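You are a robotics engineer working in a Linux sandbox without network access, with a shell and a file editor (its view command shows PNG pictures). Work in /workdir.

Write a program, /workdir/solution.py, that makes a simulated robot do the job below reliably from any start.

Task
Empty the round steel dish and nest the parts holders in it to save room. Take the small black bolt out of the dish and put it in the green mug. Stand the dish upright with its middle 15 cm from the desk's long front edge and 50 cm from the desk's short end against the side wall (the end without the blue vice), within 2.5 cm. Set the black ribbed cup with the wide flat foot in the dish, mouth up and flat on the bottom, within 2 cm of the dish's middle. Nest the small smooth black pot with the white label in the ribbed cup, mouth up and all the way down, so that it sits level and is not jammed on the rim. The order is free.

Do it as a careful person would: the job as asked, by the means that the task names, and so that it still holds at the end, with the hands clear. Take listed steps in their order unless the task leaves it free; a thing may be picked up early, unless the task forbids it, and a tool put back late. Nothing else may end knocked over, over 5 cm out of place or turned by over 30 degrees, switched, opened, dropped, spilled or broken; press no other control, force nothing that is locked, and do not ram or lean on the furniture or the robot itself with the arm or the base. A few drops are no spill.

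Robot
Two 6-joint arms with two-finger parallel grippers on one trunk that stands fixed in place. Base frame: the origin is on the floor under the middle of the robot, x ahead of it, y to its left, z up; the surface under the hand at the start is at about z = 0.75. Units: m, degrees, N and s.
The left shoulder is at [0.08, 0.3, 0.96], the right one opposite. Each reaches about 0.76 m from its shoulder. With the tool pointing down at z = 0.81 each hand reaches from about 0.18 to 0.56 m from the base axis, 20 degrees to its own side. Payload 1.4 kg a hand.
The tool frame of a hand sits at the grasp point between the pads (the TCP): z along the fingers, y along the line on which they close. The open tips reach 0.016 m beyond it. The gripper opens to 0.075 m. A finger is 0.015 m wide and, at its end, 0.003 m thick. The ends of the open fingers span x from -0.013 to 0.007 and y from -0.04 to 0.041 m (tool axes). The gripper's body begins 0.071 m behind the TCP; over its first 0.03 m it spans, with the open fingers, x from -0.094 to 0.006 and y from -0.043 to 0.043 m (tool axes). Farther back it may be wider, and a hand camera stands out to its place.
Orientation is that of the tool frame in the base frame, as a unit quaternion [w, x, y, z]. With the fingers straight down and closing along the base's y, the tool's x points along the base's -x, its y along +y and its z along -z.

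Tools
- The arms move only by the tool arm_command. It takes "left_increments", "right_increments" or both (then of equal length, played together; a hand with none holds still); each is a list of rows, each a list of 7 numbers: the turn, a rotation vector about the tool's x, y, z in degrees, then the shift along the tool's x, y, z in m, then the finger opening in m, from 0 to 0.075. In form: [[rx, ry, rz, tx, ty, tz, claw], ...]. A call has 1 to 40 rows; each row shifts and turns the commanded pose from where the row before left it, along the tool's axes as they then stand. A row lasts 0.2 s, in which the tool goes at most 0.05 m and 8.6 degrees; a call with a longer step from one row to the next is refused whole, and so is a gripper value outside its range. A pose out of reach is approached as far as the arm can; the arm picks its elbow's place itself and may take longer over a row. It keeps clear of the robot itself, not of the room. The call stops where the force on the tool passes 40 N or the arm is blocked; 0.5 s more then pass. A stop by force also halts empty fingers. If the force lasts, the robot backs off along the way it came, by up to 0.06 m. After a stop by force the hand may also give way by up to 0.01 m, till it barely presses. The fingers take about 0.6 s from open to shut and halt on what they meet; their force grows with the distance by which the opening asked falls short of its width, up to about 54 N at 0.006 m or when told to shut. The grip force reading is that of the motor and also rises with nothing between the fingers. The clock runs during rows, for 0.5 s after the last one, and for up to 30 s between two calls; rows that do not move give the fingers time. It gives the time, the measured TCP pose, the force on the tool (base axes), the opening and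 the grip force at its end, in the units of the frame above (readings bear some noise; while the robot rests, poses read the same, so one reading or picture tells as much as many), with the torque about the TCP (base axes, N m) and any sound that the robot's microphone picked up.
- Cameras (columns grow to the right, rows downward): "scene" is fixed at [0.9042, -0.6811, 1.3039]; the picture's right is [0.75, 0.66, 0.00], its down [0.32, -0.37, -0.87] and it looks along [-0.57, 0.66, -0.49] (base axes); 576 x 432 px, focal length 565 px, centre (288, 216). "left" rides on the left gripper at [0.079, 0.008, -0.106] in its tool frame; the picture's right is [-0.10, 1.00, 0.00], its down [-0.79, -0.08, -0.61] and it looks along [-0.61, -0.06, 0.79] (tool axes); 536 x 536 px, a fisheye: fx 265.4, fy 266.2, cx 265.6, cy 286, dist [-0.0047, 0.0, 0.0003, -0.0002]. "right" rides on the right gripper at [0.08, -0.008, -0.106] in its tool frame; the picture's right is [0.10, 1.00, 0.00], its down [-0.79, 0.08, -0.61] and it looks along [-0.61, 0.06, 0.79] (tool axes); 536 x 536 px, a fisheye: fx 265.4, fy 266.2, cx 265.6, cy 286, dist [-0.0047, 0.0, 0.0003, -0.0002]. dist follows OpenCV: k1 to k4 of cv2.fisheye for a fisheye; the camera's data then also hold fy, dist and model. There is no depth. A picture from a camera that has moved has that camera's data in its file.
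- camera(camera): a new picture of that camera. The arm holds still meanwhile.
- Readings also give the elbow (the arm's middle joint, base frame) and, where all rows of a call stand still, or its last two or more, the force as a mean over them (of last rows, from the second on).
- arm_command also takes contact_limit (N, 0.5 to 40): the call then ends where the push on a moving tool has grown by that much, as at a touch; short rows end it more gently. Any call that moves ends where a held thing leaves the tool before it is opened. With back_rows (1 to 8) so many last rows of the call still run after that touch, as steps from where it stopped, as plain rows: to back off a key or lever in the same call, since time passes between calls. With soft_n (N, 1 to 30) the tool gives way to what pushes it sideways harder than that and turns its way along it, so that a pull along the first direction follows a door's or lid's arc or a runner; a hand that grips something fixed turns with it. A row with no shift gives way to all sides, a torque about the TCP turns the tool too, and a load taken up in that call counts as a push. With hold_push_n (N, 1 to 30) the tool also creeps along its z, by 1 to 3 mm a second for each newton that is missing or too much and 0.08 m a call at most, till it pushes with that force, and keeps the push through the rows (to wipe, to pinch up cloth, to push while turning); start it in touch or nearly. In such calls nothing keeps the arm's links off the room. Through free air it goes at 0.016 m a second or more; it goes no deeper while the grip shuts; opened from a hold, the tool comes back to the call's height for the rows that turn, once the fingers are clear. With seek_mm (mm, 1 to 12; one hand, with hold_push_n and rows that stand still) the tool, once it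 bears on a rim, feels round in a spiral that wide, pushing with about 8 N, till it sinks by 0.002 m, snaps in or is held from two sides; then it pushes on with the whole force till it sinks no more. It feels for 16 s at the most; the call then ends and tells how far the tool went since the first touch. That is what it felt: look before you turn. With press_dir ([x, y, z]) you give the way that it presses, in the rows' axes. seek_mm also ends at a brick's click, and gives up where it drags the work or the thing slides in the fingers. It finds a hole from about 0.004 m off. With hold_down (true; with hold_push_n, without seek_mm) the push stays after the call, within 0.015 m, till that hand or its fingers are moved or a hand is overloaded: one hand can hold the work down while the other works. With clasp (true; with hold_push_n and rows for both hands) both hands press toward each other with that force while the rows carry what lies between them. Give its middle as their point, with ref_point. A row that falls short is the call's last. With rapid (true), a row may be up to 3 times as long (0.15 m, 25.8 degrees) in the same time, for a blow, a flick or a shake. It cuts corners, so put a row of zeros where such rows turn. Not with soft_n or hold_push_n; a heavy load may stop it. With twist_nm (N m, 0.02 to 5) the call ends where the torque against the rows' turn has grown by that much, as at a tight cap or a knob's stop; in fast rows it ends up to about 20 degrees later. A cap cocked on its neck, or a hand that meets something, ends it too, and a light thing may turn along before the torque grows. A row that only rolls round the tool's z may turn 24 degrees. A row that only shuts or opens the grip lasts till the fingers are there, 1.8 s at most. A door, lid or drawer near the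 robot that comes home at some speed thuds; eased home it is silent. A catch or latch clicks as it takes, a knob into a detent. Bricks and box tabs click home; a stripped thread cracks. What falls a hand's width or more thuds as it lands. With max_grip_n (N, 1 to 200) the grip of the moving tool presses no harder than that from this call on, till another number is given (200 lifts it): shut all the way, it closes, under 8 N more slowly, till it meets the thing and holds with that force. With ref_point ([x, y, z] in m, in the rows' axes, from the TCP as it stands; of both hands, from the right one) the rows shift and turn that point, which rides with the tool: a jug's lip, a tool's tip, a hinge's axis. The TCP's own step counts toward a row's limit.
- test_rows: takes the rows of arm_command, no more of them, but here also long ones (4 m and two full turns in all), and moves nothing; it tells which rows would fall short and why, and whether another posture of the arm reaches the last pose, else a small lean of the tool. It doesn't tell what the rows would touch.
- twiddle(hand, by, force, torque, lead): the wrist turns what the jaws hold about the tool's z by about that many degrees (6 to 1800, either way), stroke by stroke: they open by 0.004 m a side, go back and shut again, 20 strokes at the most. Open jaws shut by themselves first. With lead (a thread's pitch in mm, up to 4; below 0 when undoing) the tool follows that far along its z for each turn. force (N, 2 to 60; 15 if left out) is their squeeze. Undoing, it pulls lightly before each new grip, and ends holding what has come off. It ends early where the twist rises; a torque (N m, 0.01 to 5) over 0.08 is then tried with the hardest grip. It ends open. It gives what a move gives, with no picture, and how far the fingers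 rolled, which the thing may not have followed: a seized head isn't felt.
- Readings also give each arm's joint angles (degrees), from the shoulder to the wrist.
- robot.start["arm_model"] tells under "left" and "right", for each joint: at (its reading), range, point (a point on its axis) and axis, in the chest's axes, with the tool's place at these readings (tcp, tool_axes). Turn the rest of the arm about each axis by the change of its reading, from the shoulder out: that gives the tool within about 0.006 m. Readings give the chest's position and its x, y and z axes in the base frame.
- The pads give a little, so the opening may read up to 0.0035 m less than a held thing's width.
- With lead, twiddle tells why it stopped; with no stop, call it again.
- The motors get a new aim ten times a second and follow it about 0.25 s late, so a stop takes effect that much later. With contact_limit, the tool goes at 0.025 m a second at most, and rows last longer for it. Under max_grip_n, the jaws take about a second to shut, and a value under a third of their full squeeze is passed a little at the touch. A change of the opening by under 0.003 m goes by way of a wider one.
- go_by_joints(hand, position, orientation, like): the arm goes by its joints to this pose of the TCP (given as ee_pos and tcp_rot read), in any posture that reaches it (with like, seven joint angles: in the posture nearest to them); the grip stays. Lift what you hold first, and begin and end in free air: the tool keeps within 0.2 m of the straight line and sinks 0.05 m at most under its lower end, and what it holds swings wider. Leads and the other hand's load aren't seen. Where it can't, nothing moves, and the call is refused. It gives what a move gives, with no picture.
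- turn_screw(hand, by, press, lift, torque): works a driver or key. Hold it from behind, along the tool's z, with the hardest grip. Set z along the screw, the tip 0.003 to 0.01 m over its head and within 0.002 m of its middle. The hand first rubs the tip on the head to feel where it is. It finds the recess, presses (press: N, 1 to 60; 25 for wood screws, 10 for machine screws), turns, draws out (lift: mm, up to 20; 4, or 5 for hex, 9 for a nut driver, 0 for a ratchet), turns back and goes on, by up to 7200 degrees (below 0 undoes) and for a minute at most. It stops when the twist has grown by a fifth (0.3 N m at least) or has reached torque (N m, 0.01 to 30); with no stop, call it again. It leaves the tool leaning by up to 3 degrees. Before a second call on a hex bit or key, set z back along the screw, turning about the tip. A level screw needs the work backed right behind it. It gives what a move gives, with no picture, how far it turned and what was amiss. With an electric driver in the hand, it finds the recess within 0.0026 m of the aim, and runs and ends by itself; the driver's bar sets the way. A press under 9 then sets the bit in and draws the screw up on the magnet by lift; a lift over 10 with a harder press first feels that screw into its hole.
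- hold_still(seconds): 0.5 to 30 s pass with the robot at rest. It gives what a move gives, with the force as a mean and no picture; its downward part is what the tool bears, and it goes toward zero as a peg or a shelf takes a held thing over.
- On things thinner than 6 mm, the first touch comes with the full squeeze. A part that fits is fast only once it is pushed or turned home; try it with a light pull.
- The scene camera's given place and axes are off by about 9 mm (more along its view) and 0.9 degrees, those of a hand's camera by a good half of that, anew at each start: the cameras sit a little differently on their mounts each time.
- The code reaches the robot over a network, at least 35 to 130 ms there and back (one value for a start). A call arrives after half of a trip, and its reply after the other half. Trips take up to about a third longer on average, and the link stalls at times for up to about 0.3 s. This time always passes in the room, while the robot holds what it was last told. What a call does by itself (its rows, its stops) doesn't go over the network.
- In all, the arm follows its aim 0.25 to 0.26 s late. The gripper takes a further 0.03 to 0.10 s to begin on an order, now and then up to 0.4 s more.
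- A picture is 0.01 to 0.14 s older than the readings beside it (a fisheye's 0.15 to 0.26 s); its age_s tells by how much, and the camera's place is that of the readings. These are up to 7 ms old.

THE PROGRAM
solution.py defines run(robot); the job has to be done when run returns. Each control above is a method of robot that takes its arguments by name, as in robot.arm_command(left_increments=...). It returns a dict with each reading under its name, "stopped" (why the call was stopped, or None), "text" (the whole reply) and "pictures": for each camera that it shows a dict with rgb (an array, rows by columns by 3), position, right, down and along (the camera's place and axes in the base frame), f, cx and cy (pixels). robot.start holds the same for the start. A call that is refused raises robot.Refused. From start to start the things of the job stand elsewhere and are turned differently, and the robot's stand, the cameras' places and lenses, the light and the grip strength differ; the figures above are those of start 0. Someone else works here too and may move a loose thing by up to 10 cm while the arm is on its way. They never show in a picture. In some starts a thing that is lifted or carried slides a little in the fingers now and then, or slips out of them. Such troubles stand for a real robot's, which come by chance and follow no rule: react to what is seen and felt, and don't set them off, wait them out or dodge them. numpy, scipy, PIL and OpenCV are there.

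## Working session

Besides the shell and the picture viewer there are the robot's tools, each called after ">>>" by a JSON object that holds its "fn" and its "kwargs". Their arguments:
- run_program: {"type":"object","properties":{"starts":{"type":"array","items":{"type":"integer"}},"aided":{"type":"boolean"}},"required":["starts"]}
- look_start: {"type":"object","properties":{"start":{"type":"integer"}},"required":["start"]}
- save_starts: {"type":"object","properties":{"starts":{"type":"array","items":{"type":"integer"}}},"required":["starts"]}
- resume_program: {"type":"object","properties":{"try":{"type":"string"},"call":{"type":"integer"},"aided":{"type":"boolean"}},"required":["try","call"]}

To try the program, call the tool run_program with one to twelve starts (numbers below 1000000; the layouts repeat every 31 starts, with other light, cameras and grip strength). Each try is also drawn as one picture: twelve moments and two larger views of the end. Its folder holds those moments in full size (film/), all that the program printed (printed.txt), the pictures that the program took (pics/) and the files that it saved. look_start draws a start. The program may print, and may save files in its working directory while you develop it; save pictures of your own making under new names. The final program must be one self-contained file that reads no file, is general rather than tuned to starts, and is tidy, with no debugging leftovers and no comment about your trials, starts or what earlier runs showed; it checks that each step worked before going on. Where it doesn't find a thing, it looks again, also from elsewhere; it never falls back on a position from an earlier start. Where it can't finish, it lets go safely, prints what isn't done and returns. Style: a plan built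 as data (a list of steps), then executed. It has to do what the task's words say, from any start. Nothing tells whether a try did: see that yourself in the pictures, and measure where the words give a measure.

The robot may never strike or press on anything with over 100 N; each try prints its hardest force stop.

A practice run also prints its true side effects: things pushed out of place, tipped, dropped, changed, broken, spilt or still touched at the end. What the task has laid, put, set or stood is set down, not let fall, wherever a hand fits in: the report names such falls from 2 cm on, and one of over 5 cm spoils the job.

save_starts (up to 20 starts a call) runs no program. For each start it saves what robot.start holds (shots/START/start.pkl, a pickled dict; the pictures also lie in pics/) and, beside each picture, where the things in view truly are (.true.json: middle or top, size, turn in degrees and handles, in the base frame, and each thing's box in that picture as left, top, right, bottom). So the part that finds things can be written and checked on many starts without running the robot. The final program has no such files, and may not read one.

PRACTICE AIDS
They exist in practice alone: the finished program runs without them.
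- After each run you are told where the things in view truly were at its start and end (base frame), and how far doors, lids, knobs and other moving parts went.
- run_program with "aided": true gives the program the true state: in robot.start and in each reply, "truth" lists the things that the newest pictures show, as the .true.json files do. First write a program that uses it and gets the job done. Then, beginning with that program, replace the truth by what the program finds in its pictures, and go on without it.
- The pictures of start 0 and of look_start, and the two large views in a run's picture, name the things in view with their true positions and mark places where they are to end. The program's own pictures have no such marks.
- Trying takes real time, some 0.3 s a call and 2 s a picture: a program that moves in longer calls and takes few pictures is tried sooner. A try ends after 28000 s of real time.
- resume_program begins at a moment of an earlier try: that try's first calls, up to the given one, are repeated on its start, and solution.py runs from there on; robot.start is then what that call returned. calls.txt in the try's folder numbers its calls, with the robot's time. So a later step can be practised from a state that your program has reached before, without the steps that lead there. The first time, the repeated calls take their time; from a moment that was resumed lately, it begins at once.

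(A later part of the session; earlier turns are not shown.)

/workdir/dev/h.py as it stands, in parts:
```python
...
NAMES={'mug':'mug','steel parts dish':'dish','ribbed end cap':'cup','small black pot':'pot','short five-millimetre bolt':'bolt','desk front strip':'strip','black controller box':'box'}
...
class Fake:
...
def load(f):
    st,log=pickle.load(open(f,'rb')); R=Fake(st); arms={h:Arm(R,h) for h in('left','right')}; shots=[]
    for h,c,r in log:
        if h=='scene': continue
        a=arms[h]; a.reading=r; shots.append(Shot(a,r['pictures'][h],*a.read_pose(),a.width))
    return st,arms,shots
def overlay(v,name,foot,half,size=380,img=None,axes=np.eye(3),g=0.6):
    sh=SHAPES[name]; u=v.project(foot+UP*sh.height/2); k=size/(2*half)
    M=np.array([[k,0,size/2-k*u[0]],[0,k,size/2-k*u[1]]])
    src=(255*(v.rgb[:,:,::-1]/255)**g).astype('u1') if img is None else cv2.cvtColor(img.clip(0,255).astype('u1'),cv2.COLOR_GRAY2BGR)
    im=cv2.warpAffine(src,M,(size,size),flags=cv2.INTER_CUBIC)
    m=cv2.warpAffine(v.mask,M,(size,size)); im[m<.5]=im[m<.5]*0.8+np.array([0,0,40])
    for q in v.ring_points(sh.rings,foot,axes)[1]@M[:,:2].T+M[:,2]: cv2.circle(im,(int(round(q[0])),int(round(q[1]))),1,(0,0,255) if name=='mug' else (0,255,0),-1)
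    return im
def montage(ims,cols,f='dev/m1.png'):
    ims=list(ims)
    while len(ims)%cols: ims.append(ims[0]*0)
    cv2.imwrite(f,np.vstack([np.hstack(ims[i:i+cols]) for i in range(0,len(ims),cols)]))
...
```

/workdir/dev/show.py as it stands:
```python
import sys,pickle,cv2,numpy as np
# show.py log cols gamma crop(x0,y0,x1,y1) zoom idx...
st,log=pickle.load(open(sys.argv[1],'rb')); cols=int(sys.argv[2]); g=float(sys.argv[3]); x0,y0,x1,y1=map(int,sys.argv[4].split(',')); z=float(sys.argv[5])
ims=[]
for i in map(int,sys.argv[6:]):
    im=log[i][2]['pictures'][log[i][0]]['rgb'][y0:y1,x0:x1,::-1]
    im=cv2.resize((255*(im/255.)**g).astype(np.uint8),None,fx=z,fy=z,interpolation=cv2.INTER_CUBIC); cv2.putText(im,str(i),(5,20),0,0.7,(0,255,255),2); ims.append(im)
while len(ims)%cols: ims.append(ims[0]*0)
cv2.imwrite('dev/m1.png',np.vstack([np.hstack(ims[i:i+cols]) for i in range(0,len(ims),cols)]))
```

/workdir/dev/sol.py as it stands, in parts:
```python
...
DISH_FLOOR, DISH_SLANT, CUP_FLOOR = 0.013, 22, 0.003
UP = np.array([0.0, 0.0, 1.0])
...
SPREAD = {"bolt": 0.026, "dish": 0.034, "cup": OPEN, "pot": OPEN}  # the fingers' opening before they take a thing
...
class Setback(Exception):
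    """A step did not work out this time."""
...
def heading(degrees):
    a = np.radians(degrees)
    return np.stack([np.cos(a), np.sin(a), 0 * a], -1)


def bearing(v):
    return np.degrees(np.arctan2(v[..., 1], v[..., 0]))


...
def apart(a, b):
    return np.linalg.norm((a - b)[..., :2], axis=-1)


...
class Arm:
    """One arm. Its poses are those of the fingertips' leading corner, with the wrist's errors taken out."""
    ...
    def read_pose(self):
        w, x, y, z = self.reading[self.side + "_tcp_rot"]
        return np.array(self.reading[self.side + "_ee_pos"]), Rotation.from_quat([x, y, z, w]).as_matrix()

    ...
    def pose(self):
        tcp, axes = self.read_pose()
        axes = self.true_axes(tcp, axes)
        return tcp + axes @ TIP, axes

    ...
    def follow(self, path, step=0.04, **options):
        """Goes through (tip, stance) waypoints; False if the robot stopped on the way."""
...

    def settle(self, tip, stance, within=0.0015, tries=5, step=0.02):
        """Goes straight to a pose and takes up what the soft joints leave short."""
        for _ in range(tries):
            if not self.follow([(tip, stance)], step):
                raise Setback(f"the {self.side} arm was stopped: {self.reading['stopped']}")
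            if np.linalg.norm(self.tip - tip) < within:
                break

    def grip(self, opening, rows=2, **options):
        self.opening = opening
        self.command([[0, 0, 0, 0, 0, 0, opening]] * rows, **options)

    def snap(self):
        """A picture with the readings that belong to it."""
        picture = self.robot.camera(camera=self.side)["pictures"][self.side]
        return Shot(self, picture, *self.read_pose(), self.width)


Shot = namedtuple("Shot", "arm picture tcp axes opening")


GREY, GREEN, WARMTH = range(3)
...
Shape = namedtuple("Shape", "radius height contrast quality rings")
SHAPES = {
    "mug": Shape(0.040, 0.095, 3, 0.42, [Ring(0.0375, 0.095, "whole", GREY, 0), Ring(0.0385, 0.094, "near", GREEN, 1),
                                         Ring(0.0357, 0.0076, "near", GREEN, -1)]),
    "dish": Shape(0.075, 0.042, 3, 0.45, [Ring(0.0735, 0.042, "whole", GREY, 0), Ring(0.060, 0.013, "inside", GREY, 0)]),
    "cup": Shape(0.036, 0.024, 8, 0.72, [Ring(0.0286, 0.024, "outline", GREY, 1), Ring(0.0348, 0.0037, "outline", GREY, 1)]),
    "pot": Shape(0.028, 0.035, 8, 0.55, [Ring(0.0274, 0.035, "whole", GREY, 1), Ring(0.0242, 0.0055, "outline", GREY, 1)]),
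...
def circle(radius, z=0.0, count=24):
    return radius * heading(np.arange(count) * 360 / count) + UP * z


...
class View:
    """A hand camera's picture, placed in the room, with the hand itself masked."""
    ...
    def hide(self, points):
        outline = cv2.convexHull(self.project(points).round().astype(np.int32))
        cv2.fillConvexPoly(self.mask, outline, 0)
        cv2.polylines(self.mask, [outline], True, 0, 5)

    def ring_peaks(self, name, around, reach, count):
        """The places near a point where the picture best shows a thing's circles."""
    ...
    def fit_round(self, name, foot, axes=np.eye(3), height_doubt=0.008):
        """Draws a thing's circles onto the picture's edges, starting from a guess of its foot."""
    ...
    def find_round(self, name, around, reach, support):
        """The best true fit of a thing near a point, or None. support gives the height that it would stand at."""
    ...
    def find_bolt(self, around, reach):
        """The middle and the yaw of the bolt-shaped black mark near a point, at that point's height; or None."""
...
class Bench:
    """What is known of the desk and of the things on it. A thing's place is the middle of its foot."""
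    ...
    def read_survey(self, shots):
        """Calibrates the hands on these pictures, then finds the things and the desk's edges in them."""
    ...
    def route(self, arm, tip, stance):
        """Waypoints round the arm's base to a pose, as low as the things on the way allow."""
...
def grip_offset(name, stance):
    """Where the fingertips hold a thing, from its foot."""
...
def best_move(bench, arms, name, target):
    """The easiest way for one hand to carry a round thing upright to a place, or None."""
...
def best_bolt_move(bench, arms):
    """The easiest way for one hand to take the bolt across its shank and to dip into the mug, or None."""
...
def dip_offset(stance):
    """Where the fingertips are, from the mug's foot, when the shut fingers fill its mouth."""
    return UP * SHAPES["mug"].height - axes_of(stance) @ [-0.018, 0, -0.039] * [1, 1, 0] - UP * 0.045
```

```bash
cd /workdir && python3 - <<'EOF'
p='dev/p2_arm.py'; s=open(p).read()
s=s.replace('''    def grip(self''','''    def lower(self, tip, stance, step=0.012):
        """Goes down to a pose in short steps, each of which steers back onto the upright line through it."""
        for _ in range(int((self.tip[2] - tip[2]) / step) + 4):
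            self.settle(tip + UP * max(self.tip[2] - tip[2] - step, 0), stance, tries=1)
            if self.tip[2] < tip[2] + 0.001:
                break

    def touch_down(self, tip, stance, beyond, force=4):
        """Goes down until it meets something, which is expected at this pose; False if it has met nothing by `beyond`."""
        for _ in range(4):
            if not self.follow([(tip - UP * beyond, stance)], 0.004, contact_limit=force):
                return True
            if self.tip[2] < tip[2] - beyond + 0.002:
                break
        return False

    def grip(self''')
s=s.replace('''Shot = namedtuple("Shot", "arm picture tcp axes opening")
''','''Shot = namedtuple("Shot", "arm picture tcp axes opening")
Load = namedtuple("Load", "name points contents width")  # points: as hand_points gives them
''')
open(p,'w').write(s)
EOF
cat > dev/p6_job.py <<'EOF'
# Fingertip places and yaws from which the hands see the desk. Each hand waits at its last one.
LOOKOUTS = {"left": [(0.29, 0.14, 1.00, -35), (0.27, 0.25, 1.01, 10), (0.26, 0.22, 1.01, -10)],
            "right": [(0.29, -0.15, 1.00, 35), (0.27, -0.44, 1.00, -50), (0.31, -0.33, 1.00, -10), (0.26, -0.27, 1.01, 10)]}
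WIDTHS = {"bolt": (0.001, 0.011), "dish": (0.0003, 0.012), "cup": (0.052, 0.066), "pot": (0.048, 0.060)}


class Job:
    def __init__(self, robot):
        self.arms = [Arm(robot, "left"), Arm(robot, "right")]
        self.bench = Bench()
        self.busy = None

    def travel(self, arm, tip, stance):
        if self.busy not in (None, arm):
            self.park(self.busy)
        self.busy = arm
        path = self.bench.route(arm, tip, stance)
        if path[0][0][2] > arm.tip[2] + 0.003:
            arm.settle(*path[0], within=0.005, tries=3)
        arm.go(path[1:])
        arm.settle(tip, stance, within=0.004, tries=3)

    def go_to_lookout(self, arm, lookout):
        self.travel(arm, np.array(lookout[:3]), (lookout[3], 0, 0))

    def park(self, arm):
        self.go_to_lookout(arm, LOOKOUTS[arm.side][-1])
        self.busy = None

    def survey(self):
        shots = []
        for arm in self.arms:
            for lookout in LOOKOUTS[arm.side]:
                self.go_to_lookout(arm, lookout)
                shots.append(arm.snap())
        self.bench.read_survey(shots)

    def look(self, arm, wanted):
        """Takes a picture and notes where the wanted thing is, and any other that has been moved."""
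        bench, view = self.bench, View(arm.snap())
        names = list(SHAPES)
        if arm.load:
            tip, axes = arm.pose()
            view.hide(tip + arm.load.points @ axes.T)
            names = [name for name in names if name != arm.load.name]
        seen = set()
        for name in names:
            fit = view.find_round(name, bench.things[name], 0.13, bench.support)
            if fit:
                seen.add(name)
                if name == wanted or apart(fit.foot, bench.things[name]) > 0.01 + 0.08 * apart(fit.foot, view.place):
                    bench.things[name] = fit.foot
        if wanted == "bolt":
            around = bench.things["dish"] + UP * (DISH_FLOOR + 0.0035)
            found = view.find_bolt(around, 0.055)
            if found:
                bench.things["bolt"], bench.bolt_yaw = found[0] - UP * 0.0035, found[1]
                seen.add("bolt")
        if wanted not in seen:
            raise Setback(f"the {wanted} was not seen")
        return view

    def take(self, arm, name, stance):
        bench = self.bench
        offset = grip_offset(name, stance)
        arm.grip(SPREAD[name])
        self.travel(arm, bench.things[name] + offset + UP * 0.075, stance)
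        self.look(arm, name)
        arm.settle(bench.things[name] + offset + UP * 0.035, stance)
        self.look(arm, name)
        tip = bench.things[name] + offset
        if name == "bolt":
            arm.lower(tip + UP * 0.008, stance)
            arm.touch_down(tip, stance, 0.012)
        else:
            arm.lower(tip, stance)
        arm.snap()
        arm.grip(0.0)
        tip, axes = arm.pose()
        foot = tip - offset
        shape = SHAPES.get(name, Shape(0.012, 0.006, 0, 0, 0))
        points = foot + np.vstack([circle(shape.radius), circle(shape.radius, shape.height)])
        arm.load = Load(name, (points - tip) @ axes, [], arm.width)
        arm.snap()
        arm.settle(tip + UP * 0.025, stance, within=0.005)
        arm.snap()

    def put_bolt_in_mug(self):
        bench = self.bench
        bench.things["bolt"], bench.bolt_yaw = bench.things["dish"] + UP * DISH_FLOOR, bearing(bench.along)
        move = best_bolt_move(bench, self.arms)
        arm = move.arm
        self.take(arm, "bolt", move.pick)
        self.travel(arm, bench.things["mug"] + dip_offset(move.place) + UP * 0.08, move.place)
        self.look(arm, "mug")
        arm.settle(bench.things["mug"] + dip_offset(move.place) + UP * 0.055, move.place)
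        self.look(arm, "mug")
        tip = bench.things["mug"] + dip_offset(move.place)
        arm.lower(tip + UP * 0.012, move.place)
        arm.snap()
        arm.touch_down(tip, move.place, 0.012)
        arm.snap()
        arm.grip(0.010, rows=4)
        arm.load = None
        arm.snap()
        arm.settle(tip + UP * 0.075, move.place, within=0.005)
        arm.snap()
        self.travel(arm, bench.things["mug"] + UP * 0.125 + 0.08 * heading(move.place[0]), (move.place[0], 5, 0))
        arm.snap()

    def carry(self, name, target):
        bench = self.bench
        move = best_move(bench, self.arms, name, target)
        arm = move.arm
        self.take(arm, name, move.pick)
        offset = grip_offset(name, move.place)
        if name != "dish":
            holder = "dish" if name == "cup" else "cup"
            self.travel(arm, target + offset + UP * 0.05, move.place)
            self.look(arm, holder)
            target = bench.things[holder] + UP * (DISH_FLOOR if name == "cup" else CUP_FLOOR)
            arm.settle(target + offset + UP * 0.03, move.place)
            arm.snap()
        else:
            self.travel(arm, target + offset + UP * 0.02, move.place)
        arm.lower(target + offset + UP * 0.008, move.place, 0.008)
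        arm.snap()
        arm.touch_down(target + offset, move.place, 0.012)
        arm.snap()
        arm.grip(SPREAD[name])
        arm.load = None
        bench.things[name] = target
        arm.snap()
        arm.settle(target + offset + UP * 0.06, move.place, within=0.005)
        arm.snap()


def run(robot):
    job = Job(robot)
    job.survey()
    job.put_bolt_in_mug()
    job.carry("dish", job.bench.spot)
    job.carry("cup", job.bench.things["dish"] + UP * DISH_FLOOR)
    job.carry("pot", job.bench.things["cup"] + UP * CUP_FLOOR)
    job.park(job.busy)
EOF
python3 - <<'EOF'
p='/workdir/dev/p2_arm.py'; s=open(p).read()
s=s.replace('''    def settle(self''','''    def go(self, path, step=0.04):
        if not self.follow(path, step):
            raise Setback(f"the {self.side} arm was stopped: {self.reading['stopped']}")

    def settle(self''').replace('''            if not self.follow([(tip, stance)], step):
                raise Setback(f"the {self.side} arm was stopped: {self.reading['stopped']}")
''','''            self.go([(tip, stance)], step)
''')
open(p,'w').write(s)
EOF
cat > dev/log_tail.py <<'EOF'


import pickle as _pickle, sys as _sys, copy as _copy
class _Logged:
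    def __init__(s, robot):
        s._r, s.start, s.Refused, s.log, s.last, s.calls = robot, robot.start, robot.Refused, [], robot.start, []
    def __getattr__(s, name):
        def call(**k):
            r = getattr(s._r, name)(**k)
            f, where, arm = _sys._getframe(1), [], None
            while f and f.f_code.co_name != 'run':
                where.append(f.f_code.co_name)
                if isinstance(f.f_locals.get('self'), Arm): arm = f.f_locals['self']
                f = f.f_back
            where = '/'.join(w for w in where[::-1] if w not in ('command', 'follow', 'go', 'snap'))
            state = dict(where=where, side=arm and arm.side, cal=arm and (arm.wrist_error.copy(), arm.camera_place.copy()), load=arm and arm.load and tuple(arm.load))
            if name == 'camera': s.log.append((k['camera'], len(s.calls), {**s.last, **r, **state, 'things': _copy.deepcopy(JOB.bench.things)}))
            elif 'time' in r: s.last = r
            s.calls.append((name, k, {**{a: b for a, b in r.items() if a not in ('pictures',)}, **state}))
            return r
        return call
_run, _init = run, Job.__init__
def _i(self, robot):
    global JOB
    JOB = self; _init(self, robot)
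Job.__init__ = _i
def run(robot):
    LOG = _Logged(robot)
    try: _run(LOG)
    finally:
        _pickle.dump((robot.start, LOG.log), open('log.pkl', 'wb')); _pickle.dump(LOG.calls, open('calls.pkl', 'wb'))
EOF
cat > dev/build.sh <<'EOF'
#!/bin/bash
cd /workdir/dev; cat p[1-9]_*.py > sol.py; cat sol.py log_tail.py > ../solution.py
EOF
dev/build.sh
```

```text
(no output)
```

>>> {"fn": "run_program", "kwargs": {"starts": [0], "aided": true}}

```text
start 0: the program crashed; ended at 133 s after 134 calls; force stops 0; side effects: ribbed cap is still touched; picture: runs/009_start0/film.png
truly, at the start (base frame, m): short five-millimetre bolt middle [0.51, -0.091, 0.767], turned -90.0 degrees; mug middle [0.502, -0.349, 0.797], turned -79.0 degrees; steel parts dish middle [0.51, -0.08, 0.771], turned -90.0 degrees; desk front strip top [0.495, -0.55, 0.75], turned -90.0 degrees; ribbed end cap middle [0.563, 0.26, 0.762], turned 111.0 degrees; small black pot middle [0.405, 0.206, 0.767], turned -80.0 degrees; medium eight-millimetre bolt middle [0.658, 0.223, 0.755], turned -80.0 degrees; cross screwdriver middle [0.665, -0.5, 0.765], turned -82.0 degrees; long eight-millimetre bolt middle [0.651, 0.513, 0.755], turned -100.0 degrees; short eight-millimetre bolt middle [0.716, 0.499, 0.755], turned -60.0 degrees; vented controller lid middle [0.709, -0.072, 0.784], turned -61.0 degrees; black controller box middle [0.716, -0.069, 0.766], turned -69.0 degrees; yellow bolt middle [0.665, -0.64, 0.768], turned -78.0 degrees; yellow nut middle [0.665, -0.64, 0.764], turned -78.0 degrees
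truly, at the end (base frame, m): mug middle [0.502, -0.349, 0.797], turned -79.0 degrees; steel parts dish middle [0.528, 0.1, 0.771], turned -78.0 degrees; desk front strip top [0.495, -0.55, 0.75], turned -90.0 degrees; ribbed end cap middle [0.519, 0.105, 0.828], turned 92.0 degrees; small black pot middle [0.405, 0.206, 0.767], turned -80.0 degrees; medium eight-millimetre bolt middle [0.658, 0.223, 0.755], turned -80.0 degrees; vented controller lid middle [0.709, -0.072, 0.784], turned -61.0 degrees; black controller box middle [0.716, -0.069, 0.766], turned -69.0 degrees; long six-millimetre bolt middle [0.795, 0.113, 0.754], turned 110.0 degrees; black controller box cord middle [0.817, 0.178, 0.764]; long eight-millimetre bolt middle [0.651, 0.513, 0.755], turned -100.0 degrees; controller plug middle [0.918, 0.3, 0.88], turned -90.0 degrees
truly, parts that move: controller power button slides from 0 (shut) to 2 (open) mm: -0 at the start, -0 to -0 on the way, -0 at the end
Traceback (most recent call last):
  File "solution.py", line 896, in run
    try: _run(LOG)
         ~~~~^^^^^
  File "solution.py", line 865, in run
    job.carry("cup", job.bench.things["dish"] + UP * DISH_FLOOR)
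    ~~~~~~~~~^^^^^^^^^^^^^^^^^^^^^^^^^^^^^^^^^^^^^^^^^^^^^^^^^^^
  File "solution.py", line 842, in carry
    self.look(arm, holder)
    ~~~~~~~~~^^^^^^^^^^^^^
  File "solution.py", line 782, in look
    raise Setback(f"the {wanted} was not seen")
<run_path>.Setback: the dish was not seen
```

```bash
cd /workdir && cat > dev/calls.py <<'EOF'
from h import *
C=pickle.load(open(sys.argv[1]+'/calls.pkl','rb')); st,_=pickle.load(open(sys.argv[1]+'/log.pkl','rb')); R=Fake(st); arms={h:Arm(R,h) for h in('left','right')}
a0,a1=(int(sys.argv[2]),int(sys.argv[3])) if len(sys.argv)>2 else (0,9999); k=-1
for i,(n,kw,r) in enumerate(C):
    if n=='camera': k+=1
    if not a0<=i<a1: continue
    w='/'.join(r['where'].split('/')[-3:])
    if n=='camera': print(i,'PIC',k,w); continue
    h=r['side']; a=arms[h]; a.reading=r; a.wrist_error=r['cal'][0]; rows=np.array(kw.get(h+'_increments',[[0]*7]))
    d=rows[:,3:6].sum(0)@a.read_pose()[1].T
    print(i,h[0],w[-34:].ljust(34),'d',(d*1000).round(0).astype(int),'tip',a.tip*1000,a.stance,'w%.1f'%(a.width*1000),'F',np.round(r[h+'_wrist_force']).astype(int),(r['stopped'] or '')[:70])
EOF
python3 dev/calls.py runs/009_start0 22 140
```

```text
22 r go_to_lookout/travel/settle        d [ 2 -1  0] tip [ 308.9 -329.8 1000.9] [-10.2   0.2   0.2] w75.0 F [-3 -1 -3] 
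23 PIC 5 survey
24 r survey/go_to_lookout/travel        d [-62  50   9] tip [ 260.9 -270.6 1008.4] [10.1 -0.  -0.2] w75.0 F [5 1 2] 
25 r go_to_lookout/travel/settle        d [-1  1  2] tip [ 259.7 -270.5 1008.9] [10.3 -0.2 -0.2] w75.0 F [ 2 -1  0] 
26 PIC 6 survey
27 r put_bolt_in_mug/take/grip          d [0 0 0] tip [ 259.  -270.4 1009.8] [ 8.7  0.6 -0.8] w26.3 F [1 0 0] 
28 r put_bolt_in_mug/take/travel        d [  48  314 -128] tip [508.7 -76.7 856.9] [90.6 10.1 -5.7] w26.3 F [-11  -7  -2] 
29 r take/travel/settle                 d [ -2   0 -18] tip [507.3 -77.  841.7] [91.   9.9 -5.2] w26.3 F [2 1 0] 
30 PIC 7 put_bolt_in_mug/take/look
31 r put_bolt_in_mug/take/settle        d [  5 -13 -42] tip [511.1 -87.7 801.7] [91.4  9.9 -5.1] w26.3 F [2 1 2] 
32 r put_bolt_in_mug/take/settle        d [ 1 -2 -2] tip [511.9 -89.1 799.5] [91.4  9.9 -5.1] w26.3 F [0 0 1] 
33 PIC 8 put_bolt_in_mug/take/look
34 r take/lower/settle                  d [  1  -4 -12] tip [510.7 -94.4 784.3] [90.8 10.  -4.5] w26.3 F [-8 -3  0] 
35 r take/lower/settle                  d [  3   1 -12] tip [514.8 -92.3 773.5] [90.8 10.2 -5. ] w26.3 F [-4 -2  1] 
36 r take/lower/settle                  d [-1 -1 -1] tip [513.9 -92.7 770.3] [90.8 10.2 -5. ] w26.3 F [5 3 1] 
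37 r put_bolt_in_mug/take/touch_down    d [ -1  -1 -18] tip [511.6 -93.7 766.7] [90.9  9.9 -4.7] w26.3 F [-2 -1  0] stopped in row 3 (right hand): the force on the tool changed by as muc
38 PIC 9 put_bolt_in_mug/take
39 r put_bolt_in_mug/take/grip          d [0 0 0] tip [511.7 -94.4 767.5] [90.9 10.  -4.6] w3.2 F [1 0 0] 
40 PIC 10 put_bolt_in_mug/take
41 r put_bolt_in_mug/take/settle        d [ 0  0 25] tip [507.8 -96.7 782. ] [90.9  9.4 -3.8] w3.2 F [ 7  4 -4] 
42 r put_bolt_in_mug/take/settle        d [ 3  2 11] tip [512.6 -93.9 794.9] [91.3  9.9 -5.2] w3.2 F [10  4 -1] 
43 PIC 11 put_bolt_in_mug/take
44 r put_bolt_in_mug/travel/settle      d [0 0 6] tip [512.  -94.6 799.5] [91.3  9.8 -5.2] w3.2 F [ 6  3 -2] 
45 r put_bolt_in_mug/travel             d [-188 -143   54] tip [ 498.4 -322.8  882.3] [ 0.5 20.   0.5] w3.2 F [6 0 0] 
46 r put_bolt_in_mug/travel/settle      d [-2 -3 -4] tip [ 496.6 -325.1  877.5] [-0.  20.1  0.4] w3.2 F [7 0 0] 
47 PIC 12 put_bolt_in_mug/look
48 r put_bolt_in_mug/settle             d [  2  -8 -22] tip [ 499.5 -333.7  865.3] [-0.5 21.5 -0.3] w3.2 F [2 0 2] 
49 r put_bolt_in_mug/settle             d [ -2   0 -10] tip [ 494.2 -333.6  851.6] [-0.1 19.4 -0.2] w3.2 F [-5  0 -1] 
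50 r put_bolt_in_mug/settle             d [3 0 4] tip [ 497.8 -334.   854.8] [-0.2 19.9  0. ] w3.2 F [-6  2 -1] 
51 PIC 13 put_bolt_in_mug/look
52 r put_bolt_in_mug/lower/settle       d [  0   1 -12] tip [ 501.6 -333.2  848.3] [ 0.2 20.7 -0.1] w3.2 F [ 5 -1  2] 
53 r put_bolt_in_mug/lower/settle       d [ -4   1 -12] tip [ 496.8 -333.8  835.1] [ 0.1 19.8 -0.1] w3.2 F [ 0 -1  4] 
54 r put_bolt_in_mug/lower/settle       d [  1   1 -12] tip [ 497.3 -332.3  823.5] [-0.1 20.1  0. ] w3.2 F [0 1 1] 
55 r put_bolt_in_mug/lower/settle       d [  0   0 -12] tip [ 497.2 -332.8  810.3] [-0.1 20.   0. ] w3.2 F [0 1 2] 
56 PIC 14 put_bolt_in_mug
57 r put_bolt_in_mug/touch_down         d [  0   0 -23] tip [ 498.9 -333.4  789.9] [-0.1 20.1 -0.1] w3.2 F [0 0 2] 
58 r put_bolt_in_mug/touch_down         d [-1  1 -2] tip [ 496.2 -333.4  787.1] [-0.2 19.9  0. ] w3.2 F [-2  1  0] stopped in row 1 (right hand): the force on the tool changed by as muc
59 PIC 15 put_bolt_in_mug
60 r put_bolt_in_mug/grip               d [0 0 0] tip [ 497.  -333.1  787.8] [-0.2 20.   0. ] w10.2 F [2 0 0] 
61 PIC 16 put_bolt_in_mug
62 r put_bolt_in_mug/settle             d [ 3  0 87] tip [ 496.1 -332.2  864.8] [ 0.3 18.4  0.1] w10.2 F [ 3 -1 -3] 
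63 r put_bolt_in_mug/settle             d [ 1  0 10] tip [ 499.6 -333.5  878.1] [ 0.  20.4  0. ] w10.2 F [8 0 0] 
64 PIC 17 put_bolt_in_mug
65 r put_bolt_in_mug/travel             d [86  1 -7] tip [ 555.7 -336.4  888.5] [-0.1 11.7 -0.2] w10.2 F [-1 -1  2] 
66 r put_bolt_in_mug/travel/settle      d [ 28   4 -14] tip [ 556.5 -335.8  887.4] [-0.2 11.1 -0.1] w10.2 F [-4  0  1] 
67 r put_bolt_in_mug/travel/settle      d [ 27   3 -12] tip [ 557.1 -335.7  885.4] [-0.1 11.1 -0.1] w10.2 F [-2 -1  1] 
68 r put_bolt_in_mug/travel/settle      d [ 26   3 -10] tip [ 556.6 -335.7  884.8] [-0.1 10.9 -0.1] w10.2 F [-2 -1  1] 
69 PIC 18 put_bolt_in_mug
70 l carry/take/grip                    d [0 0 0] tip [ 260.6  219.5 1010.6] [-13.6  -1.3  -0.5] w33.9 F [0 0 1] 
71 r go_to_lookout/travel/settle        d [0 0 8] tip [ 554.7 -335.6  889.9] [-0.1 10.9 -0.1] w10.2 F [-2  0  0] 
72 r park/go_to_lookout/travel          d [-282   42  150] tip [ 264.4 -269.  1010.8] [10.  -0.6  0.2] w10.2 F [ 3 -1  3] 
73 r go_to_lookout/travel/settle        d [-5 -1 -1] tip [ 258.3 -269.2 1010.2] [10.1 -0.3  0.1] w10.2 F [ 5 -1  3] 
74 l carry/take/travel                  d [  17 -376 -115] tip [442.9 -89.4 862.1] [-69.4  19.9  22. ] w33.9 F [-7  8 -1] 
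75 l take/travel/settle                 d [  1  -3 -11] tip [445.9 -94.2 854.3] [-69.7  20.6  22.1] w33.9 F [-3  5  0] 
76 l take/travel/settle                 d [-2  2 -3] tip [444.3 -94.  851.2] [-70.   20.2  22.2] w33.9 F [-4  8  1] 
77 PIC 19 carry/take/look
78 l carry/take/settle                  d [ -7 -10 -35] tip [ 439.9 -103.   819.3] [-70.8  20.   22. ] w33.9 F [-1  0  3] 
79 l carry/take/settle                  d [-2 -1 -3] tip [ 436.6 -103.1  810.9] [-70.   19.3  22. ] w33.9 F [ 4 -4  0] 
80 l carry/take/settle                  d [ 1 -1  5] tip [ 436.3 -104.1  811.4] [-70.   19.4  22. ] w33.9 F [-1  2 -1] 
81 l carry/take/settle                  d [1 0 5] tip [ 436.7 -104.1  811.8] [-70.1  19.4  22. ] w33.9 F [ 0 -1 -1] 
82 l carry/take/settle                  d [1 0 4] tip [ 436.8 -104.5  812.2] [-70.2  19.7  21.8] w33.9 F [ 4 -6 -1] 
83 PIC 20 carry/take/look
84 l take/lower/settle                  d [  2   0 -12] tip [ 438.8 -105.9  808.1] [-69.7  20.6  22.1] w33.9 F [ 3 -3  0] 
85 l take/lower/settle                  d [  0   2 -12] tip [ 439.7 -106.4  802.9] [-69.4  21.   22.4] w33.9 F [0 0 0] 
86 l take/lower/settle                  d [ -1   2 -12] tip [ 439.  -104.8  794.2] [-70.2  20.3  22.1] w33.9 F [ 2 -4  1] 
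87 l take/lower/settle                  d [  0   1 -12] tip [ 437.1 -102.6  780. ] [-70.3  19.5  21.9] w33.9 F [-6  9  0] 
88 PIC 21 carry/take
89 l carry/take/grip                    d [0 0 0] tip [ 437.5 -101.3  777.8] [-70.2  19.2  21.9] w3.2 F [-3  4  1] 
90 PIC 22 carry/take
91 l carry/take/settle                  d [ 0  0 25] tip [433.2 -99.7 780.6] [-70.9  18.3  21. ] w3.2 F [ 4 -6 -5] 
92 l carry/take/settle                  d [ 4 -2 22] tip [428.5 -92.2 789.6] [-71.1  16.9  20.2] w3.2 F [ 2 -1 -5] 
93 l carry/take/settle                  d [ 8 -8 14] tip [ 436.5 -101.6  804. ] [-70.   19.9  21.6] w3.2 F [ 4 -8 -5] 
94 PIC 23 carry/take
95 l carry/travel                       d [ -4 163 -13] tip [460.5  52.  798.3] [-49.8  21.6  21. ] w2.2 F [ 4 -6 -5] 
96 l carry/travel/settle                d [ 2  8 -3] tip [461.1  59.1 797.8] [-49.4  20.6  21.6] w2.2 F [ 0  0 -4] 
97 l carry/lower/settle                 d [ 1  1 -8] tip [463.1  58.5 797.5] [-49.4  20.9  22.4] w2.2 F [-6  5 -2] 
98 l carry/lower/settle                 d [-1  2 -8] tip [463.3  61.4 791.5] [-49.5  20.3  22.2] w2.2 F [-6  4 -2] 
99 l carry/lower/settle                 d [-1 -1 -8] tip [463.2  61.4 785.8] [-50.   19.8  22.2] w2.2 F [-4  2  0] 
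100 l carry/lower/settle                 d [-1 -1 -3] tip [463.2  61.3 785.8] [-50.   19.8  22.2] w2.2 F [-4  2  1] 
101 l carry/lower/settle                 d [-1 -1 -3] tip [463.   60.9 785.6] [-50.   19.8  22.2] w2.2 F [-3  3  2] 
102 PIC 24 carry
103 l carry/touch_down                   d [ -1   0 -23] tip [462.4  60.5 785.5] [-50.   19.7  22.2] w2.1 F [0 0 0] stopped in row 3 (left hand): the force on the tool changed by as much
104 PIC 25 carry
105 l carry/grip                         d [0 0 0] tip [462.5  60.6 785.5] [-50.   19.7  22.2] w34.3 F [0 1 0] 
106 PIC 26 carry
107 l carry/settle                       d [ 0 -1 50] tip [460.3  63.  827.2] [-50.4  18.9  21.9] w34.3 F [ 2 -2 -3] 
108 l carry/settle                       d [ 2 -2  8] tip [461.6  61.  834.5] [-50.   19.9  22.1] w34.3 F [ 0  0 -2] 
109 PIC 27 carry
110 l carry/take/grip                    d [0 0 0] tip [462.3  61.2 835.5] [-50.   20.1  22.1] w75.1 F [ 0  1 -2] 
111 l carry/take/travel                  d [ -7 223 -48] tip [553.7 261.9 843.4] [-0.5 16.2 -0. ] w75.1 F [-2  0  0] 
112 l take/travel/settle                 d [ -2   3 -10] tip [552.1 262.8 833.9] [ 0.2 15.2 -0.3] w75.1 F [-3  1  0] 
113 PIC 28 carry/take/look
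114 l carry/take/settle                  d [  7  -4 -39] tip [557.7 261.5 795. ] [ 0.2 14.4 -0.2] w75.1 F [-5  1  1] 
115 l carry/take/settle                  d [ 1 -3  0] tip [561.2 259.8 795. ] [ 0.  15.1  0.1] w75.1 F [-4  2  1] 
116 l carry/take/settle                  d [-2 -1  0] tip [559.5 258.8 792.7] [-0. 15. -0.] w75.1 F [2 0 0] 
117 l carry/take/settle                  d [0 0 2] tip [558.  258.3 791.8] [-0.  14.7 -0. ] w75.1 F [5 0 1] 
118 l carry/take/settle                  d [1 0 3] tip [557.7 258.6 791.5] [ 0.  14.6  0.1] w75.1 F [ 1  1 -1] 
119 PIC 29 carry/take/look
120 l take/lower/settle                  d [  1  -2 -12] tip [560.  256.1 786.9] [-0.1 15.5  0.1] w75.1 F [5 0 1] 
121 l take/lower/settle                  d [ -1   0 -12] tip [561.4 255.9 779.5] [ 0.3 15.9  0.3] w75.1 F [6 0 1] 
122 l take/lower/settle                  d [ -3   0 -12] tip [556.  257.3 767.5] [ 0.3 14.5  0.3] w75.1 F [3 0 1] 
123 l take/lower/settle                  d [ 2 -1 -8] tip [557.7 255.6 758.9] [ 0.  14.6  0.1] w75.1 F [-3  0  2] 
124 PIC 30 carry/take
125 l carry/take/grip                    d [0 0 0] tip [556.7 255.3 755.3] [-0.  14.7 -0. ] w58.7 F [0 0 0] 
126 PIC 31 carry/take
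127 l carry/take/settle                  d [ 1  0 25] tip [548.6 256.3 764.8] [ 0.  13.1  0. ] w58.7 F [ 3 -1 -2] 
128 l carry/take/settle                  d [ 7 -1 16] tip [559.9 255.5 783.6] [-0.1 15.4  0. ] w58.7 F [12 -1 -2] 
129 PIC 32 carry/take
130 l carry/travel/settle                d [0 0 4] tip [561.3 254.7 789.5] [-0.1 16.   0.2] w58.7 F [10  0  0] 
131 l carry/travel                       d [ -78 -143   31] tip [511.1 101.8 820.5] [-19.7  14.4   0.5] w58.7 F [ 4 -1 -1] 
132 l carry/travel/settle                d [-1 -1  1] tip [510.2 101.7 822.7] [-19.8  15.    0.3] w58.7 F [ 4 -1  0] 
133 PIC 33 carry/look
```

View /workdir/runs/009_start0/film.png

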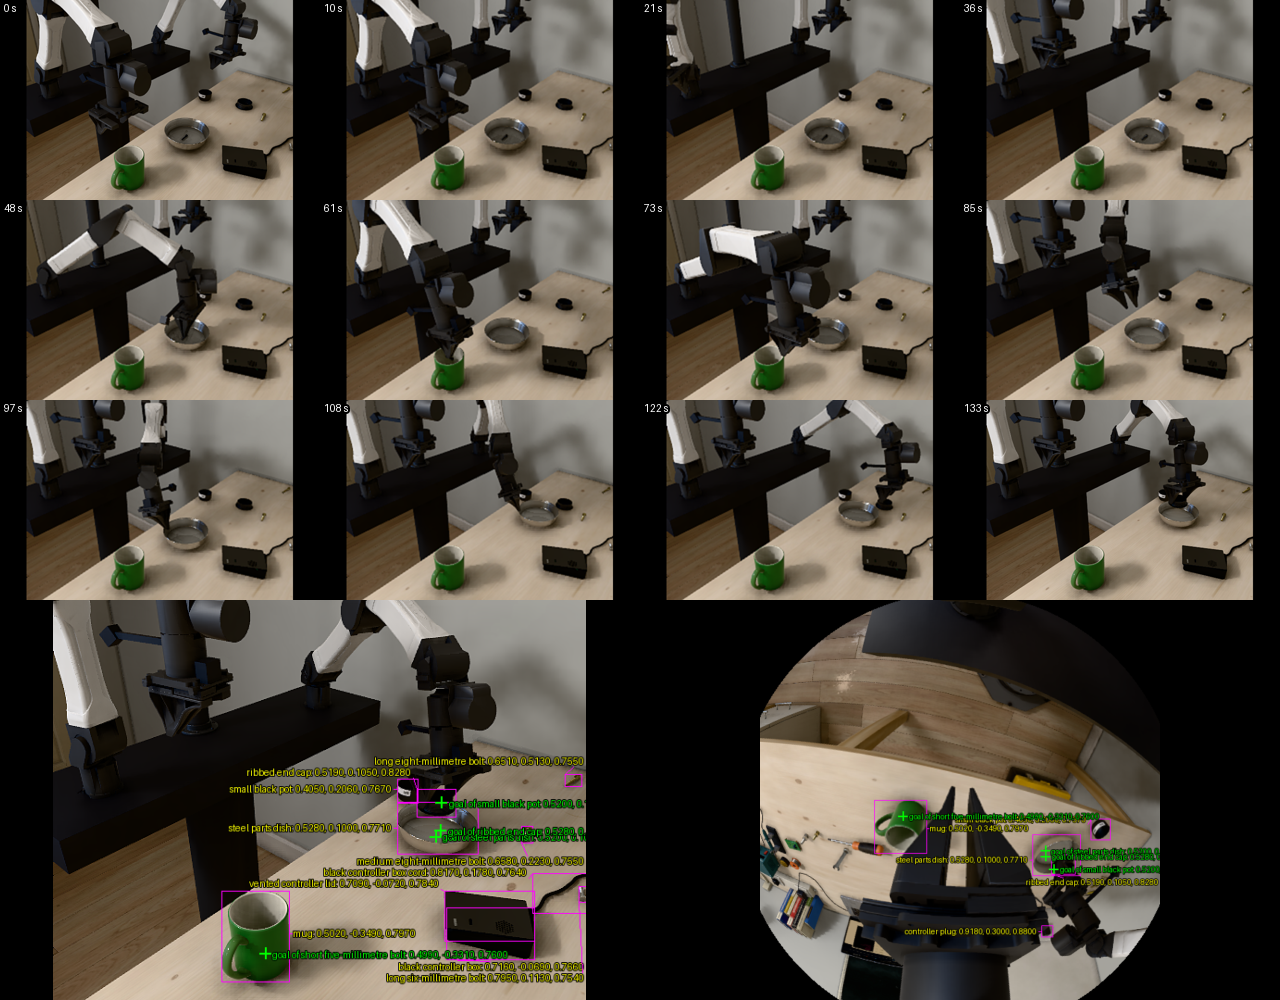

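```bash
cd /workdir && python3 dev/show.py runs/009_start0/log.pkl 6 0.65 90,50,450,410 0.88 7 8 9 10 11 12 13 14 15 16 17 18 19 20 21 22 23 24 25 26 27 30 32 33; cat runs/009_start0/printed.txt | head -5; python3 - <<'EOF'
import pickle,numpy as np
st,log=pickle.load(open('/workdir/runs/009_start0/log.pkl','rb'))
N={'mug':'mug','steel parts dish':'dish','ribbed end cap':'cup','small black pot':'pot','short five-millimetre bolt':'bolt'}
for i,(c,k,r) in enumerate(log):
    if i>6: print(i,[(N[t['name']],t['centre'],t['tilt']) for t in r['truth'] if t['name'] in N and N[t['name']] in (('bolt','mug') if i<19 else ('dish',) if i<28 else ('cup',))])
EOF
```

```text
Traceback (most recent call last):
7 [('bolt', [0.51, -0.091, 0.767], 3), ('mug', [0.502, -0.349, 0.797], 0)]
8 [('bolt', [0.51, -0.091, 0.767], 3), ('mug', [0.502, -0.349, 0.797], 0)]
9 [('bolt', [0.51, -0.091, 0.767], 3), ('mug', [0.502, -0.349, 0.797], 0)]
10 [('bolt', [0.509, -0.091, 0.768], 11), ('mug', [0.502, -0.349, 0.797], 0)]
11 [('bolt', [0.511, -0.091, 0.795], 11), ('mug', [0.502, -0.349, 0.797], 0)]
12 [('bolt', [0.5, -0.323, 0.879], 21), ('mug', [0.502, -0.349, 0.797], 0)]
13 [('bolt', [0.501, -0.332, 0.857], 21), ('mug', [0.502, -0.349, 0.797], 0)]
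14 [('bolt', [0.501, -0.332, 0.813], 21), ('mug', [0.502, -0.349, 0.797], 0)]
15 [('bolt', [0.499, -0.332, 0.789], 21), ('mug', [0.502, -0.349, 0.797], 0)]
16 [('bolt', [0.497, -0.318, 0.76], 120), ('mug', [0.502, -0.349, 0.797], 0)]
17 [('bolt', [0.497, -0.318, 0.76], 120), ('mug', [0.502, -0.349, 0.797], 0)]
18 [('bolt', [0.497, -0.318, 0.76], 120), ('mug', [0.502, -0.349, 0.797], 0)]
19 [('dish', [0.51, -0.08, 0.771], 0)]
20 [('dish', [0.51, -0.08, 0.771], 0)]
21 [('dish', [0.51, -0.08, 0.771], 0)]
22 [('dish', [0.51, -0.084, 0.774], 4)]
23 [('dish', [0.508, -0.084, 0.797], 3)]
24 [('dish', [0.528, 0.099, 0.773], 3)]
25 [('dish', [0.528, 0.099, 0.773], 3)]
26 [('dish', [0.528, 0.1, 0.771], 0)]
27 [('dish', [0.528, 0.1, 0.771], 0)]
28 [('cup', [0.563, 0.26, 0.762], 0)]
29 [('cup', [0.563, 0.26, 0.762], 0)]
30 [('cup', [0.563, 0.26, 0.762], 0)]
31 [('cup', [0.564, 0.259, 0.762], 0)]
32 [('cup', [0.567, 0.259, 0.79], 1)]
33 [('cup', [0.519, 0.105, 0.828], 1)]
```

View /workdir/dev/m1.png

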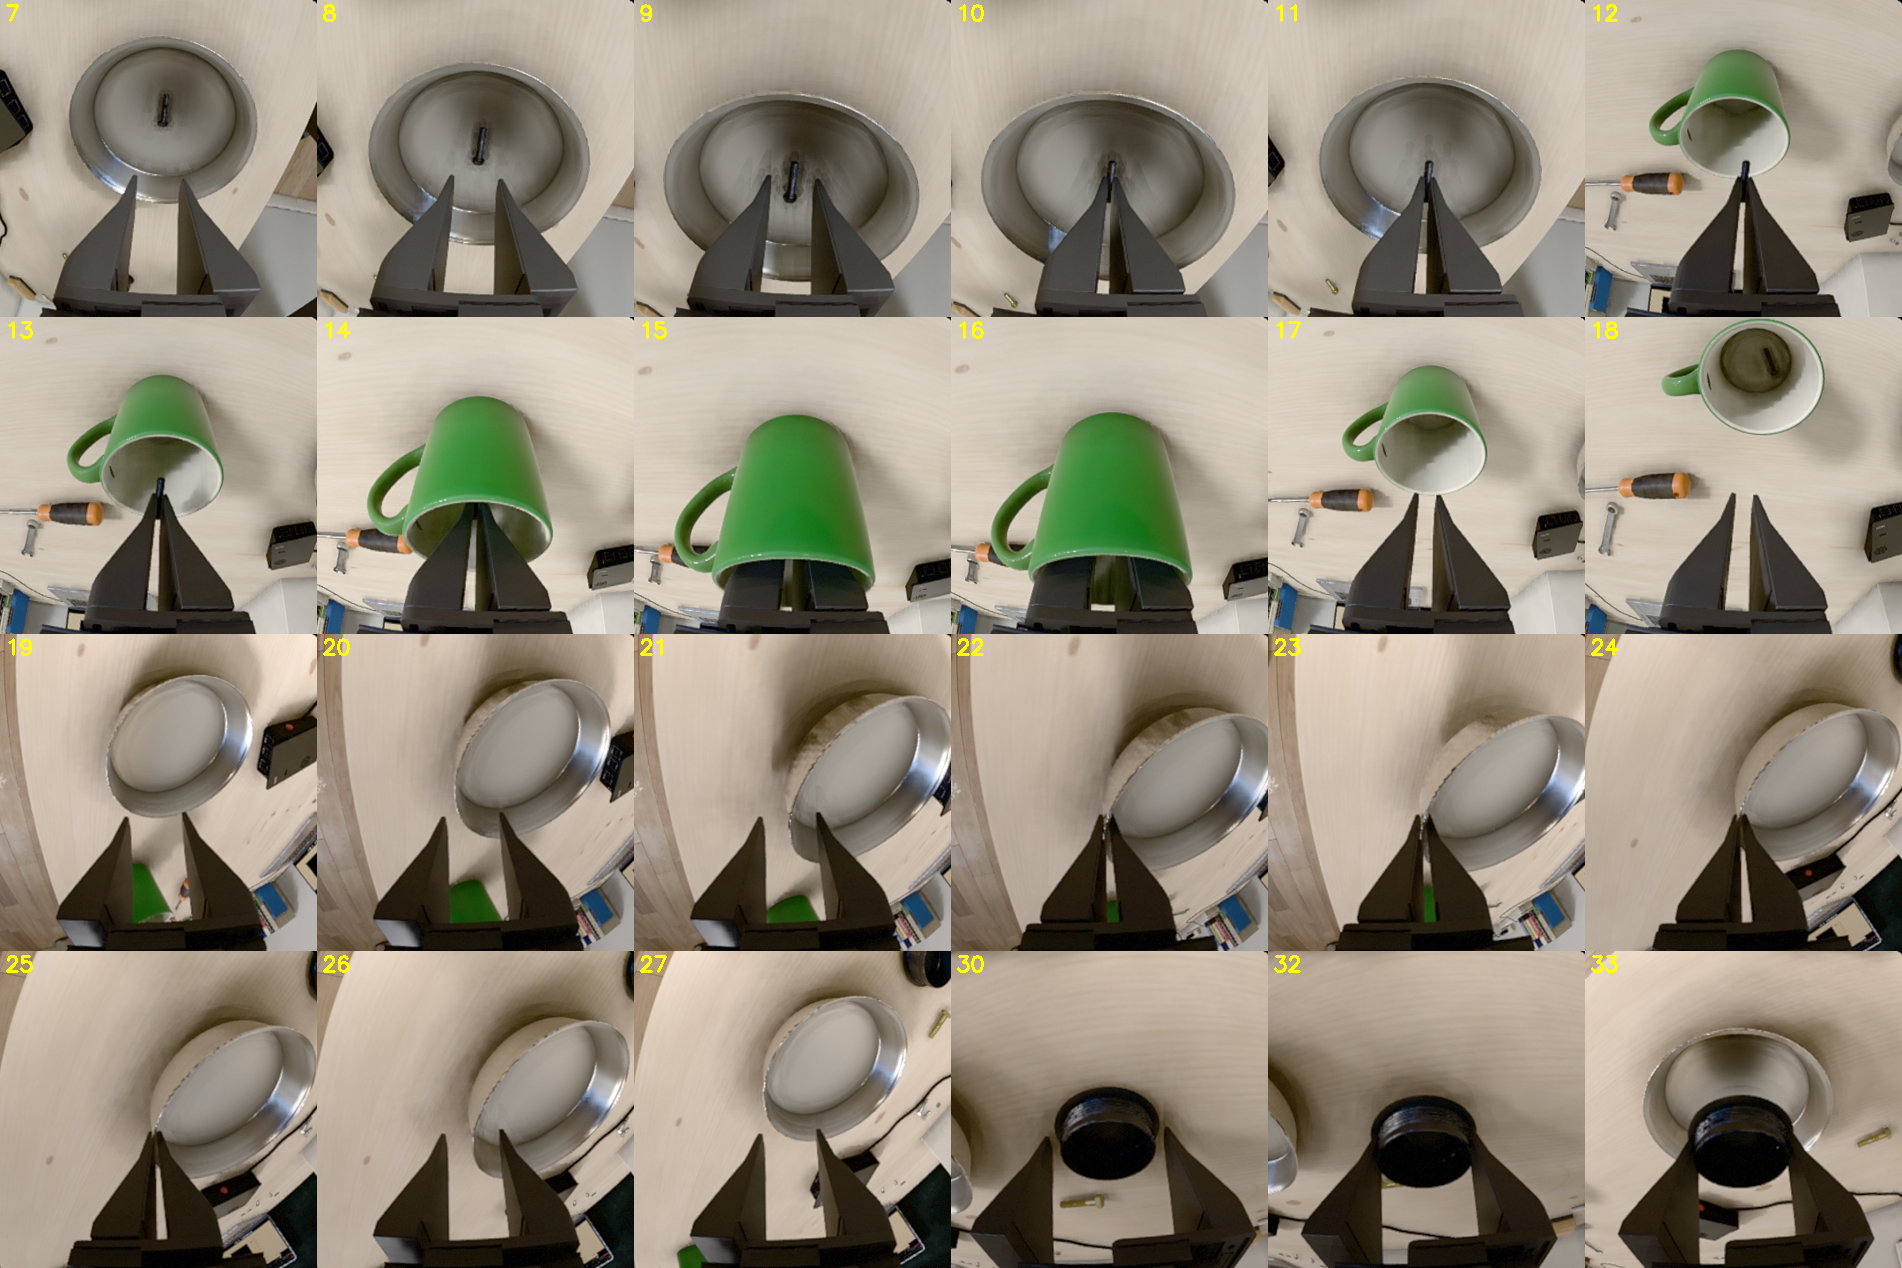

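```bash
cd /workdir && cat >> dev/h.py <<'EOF'
def views_of(run,idx=None):
    st,log=pickle.load(open(run+'/log.pkl','rb')); out={}
    last={h:r['cal'] for h,c,r in log}
    for i,(h,c,r) in enumerate(log):
        if idx is not None and i not in idx: continue
        a=Arm(Fake(st),h); a.reading=r; a.wrist_error,a.camera_place=last[h] if 'survey' in r['where'] else r['cal']
        v=View(Shot(a,r['pictures'][h],*a.read_pose(),a.width)); v.r=r; v.arm=a; v.load=r['load']; v.bare=v.mask.copy()
        if r['load']: tip,ax=a.pose(); v.hide(tip+r['load'][1]@ax.T)
        v.T={NAMES[t['name']]:np.array([*t['centre'][:2],t['foot_top_z'][0]]) for t in r.get('truth',[]) if t['name'] in NAMES and 'centre' in t}
        v.tilt={NAMES[t['name']]:t.get('tilt') for t in r.get('truth',[]) if t['name'] in NAMES}
        out[i]=v
    return out
EOF
cat > dev/t6.py <<'EOF'
from h import *
V=views_of(sys.argv[1],[int(a.split(':')[0]) for a in sys.argv[2:]]); ims=[]
for a in sys.argv[2:]:
    i,name=a.split(':'); v=V[int(i)]; c=v.T.get(name,v.r['things'][name])*(1,1,1) if name!='mug' else v.r['things'][name]
    if v.load and v.load[0]==name: v.mask=v.bare
    F=[v.fit_round(name,p) for p in v.ring_peaks(name,c,0.13,4)]+[v.fit_round(name,c)]
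    print(a,' '.join(f"{np.round((f.foot-c)*1000,1)} q{f.quality:.2f} s{f.seen:.2f};" for f in F))
    f=F[-1]; ims.append(overlay(v,name,f.foot,SHAPES[name].radius*400/np.linalg.norm(v.place-c-UP*SHAPES[name].height/2)*(1.3 if name=='mug' else 1),size=470))
montage(ims,4)
EOF
python3 dev/t6.py runs/009_start0 7:dish 8:dish 19:dish 20:dish 27:dish 33:dish 12:mug 13:mug 18:mug 28:cup 29:cup 32:cup
```

```text
7:dish [1.1 2.6 0.6] q0.65 s0.94; [1.1 2.7 0.6] q0.65 s0.94;
8:dish [ 2.   0.1 -0.4] q0.69 s0.80; [107.7  86.7   2.6] q0.30 s0.58; [ 2.   0.1 -0.4] q0.69 s0.80;
19:dish [-9.2 -5.8  6.1] q0.58 s0.98; [ 74.7 108.9   3. ] q0.32 s0.61; [-6.1 -4.8 -0.1] q0.47 s0.99;
20:dish [-10.1  -5.2   7. ] q0.62 s0.96; [ 64.6 -56.2   2.3] q0.40 s0.81; [-95.9 -92.4  -3.7] q0.29 s0.68; [ 67.6 117.1   1.3] q0.31 s0.46; [-6.5 -4.3  1. ] q0.54 s0.95;
27:dish [-9.5 -5.3  1.3] q0.49 s0.97; [ 75.9 -14.6   0.8] q0.34 s0.88; [69.3 74.5  5.3] q0.19 s1.00; [ 34.7 129.7   1.1] q0.27 s0.60; [-6.6 -3.3  5.2] q0.61 s0.97;
33:dish [-13.7  -7.    2.1] q0.32 s0.67; [23.5 64.5 -2.1] q0.21 s0.64; [  7.4 -44.7   0.6] q0.29 s0.43; [ 76.7 -32.   -0.1] q0.82 s0.16; [-2.  -5.2  1.8] q0.56 s0.62;
12:mug [ 1.6 -7.2  2.1] q0.61 s0.90; [ 61.4 -66.8   3.2] q0.17 s1.00; [-43.6 123.8   1.7] q0.17 s1.00; [-28.8 -10.8  -1.8] q0.20 s1.00; [ 2.9 -6.2 -0.7] q0.56 s0.91;
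13:mug [ 0.   0.4 -0.5] q0.62 s0.89; [-47.5 125.7  -2. ] q0.25 s0.87; [ 54.5 -59.8   1. ] q0.18 s0.82; [ 2.3 40.1 -0.6] q0.11 s0.84; [ 0.   0.4 -0.5] q0.62 s0.89;
18:mug [-3.   1.1  0. ] q0.88 s1.00; [-11.2 134.1   0.8] q0.16 s0.82; [16.1 54.4 -1.1] q0.15 s1.00; [104.4 -62.9  -0.7] q0.16 s0.95; [-3.   1.1 -0. ] q0.90 s1.00;
28:cup [ 0.6 -1.2  1.8] q0.88 s1.00; [-49.7 -91.1   0.1] q0.05 s1.00; [ 23.5 -99.2   0.1] q0.07 s1.00; [-133.6  -13.7   -0. ] q0.05 s0.55; [ 0.6 -1.2  1.8] q0.88 s1.00;
29:cup [-0.1 -3.9  1.8] q0.85 s1.00; [-42.8 -94.7   0.3] q0.04 s1.00; [ 80.3 -25.4   0. ] q0.06 s0.92; [119.  -30.8   0.1] q0.10 s1.00; [-0.2 -3.9  1.9] q0.85 s1.00;
32:cup [-1.3 -3.7  3.2] q0.82 s0.62; [-68.5 -76.2  -0.9] q0.03 s1.00; [-20.4  -2.5  -2.2] q0.07 s0.82; [27.2 -5.2  2. ] q0.17 s0.68; [-1.3 -3.7  3.2] q0.82 s0.62;
```

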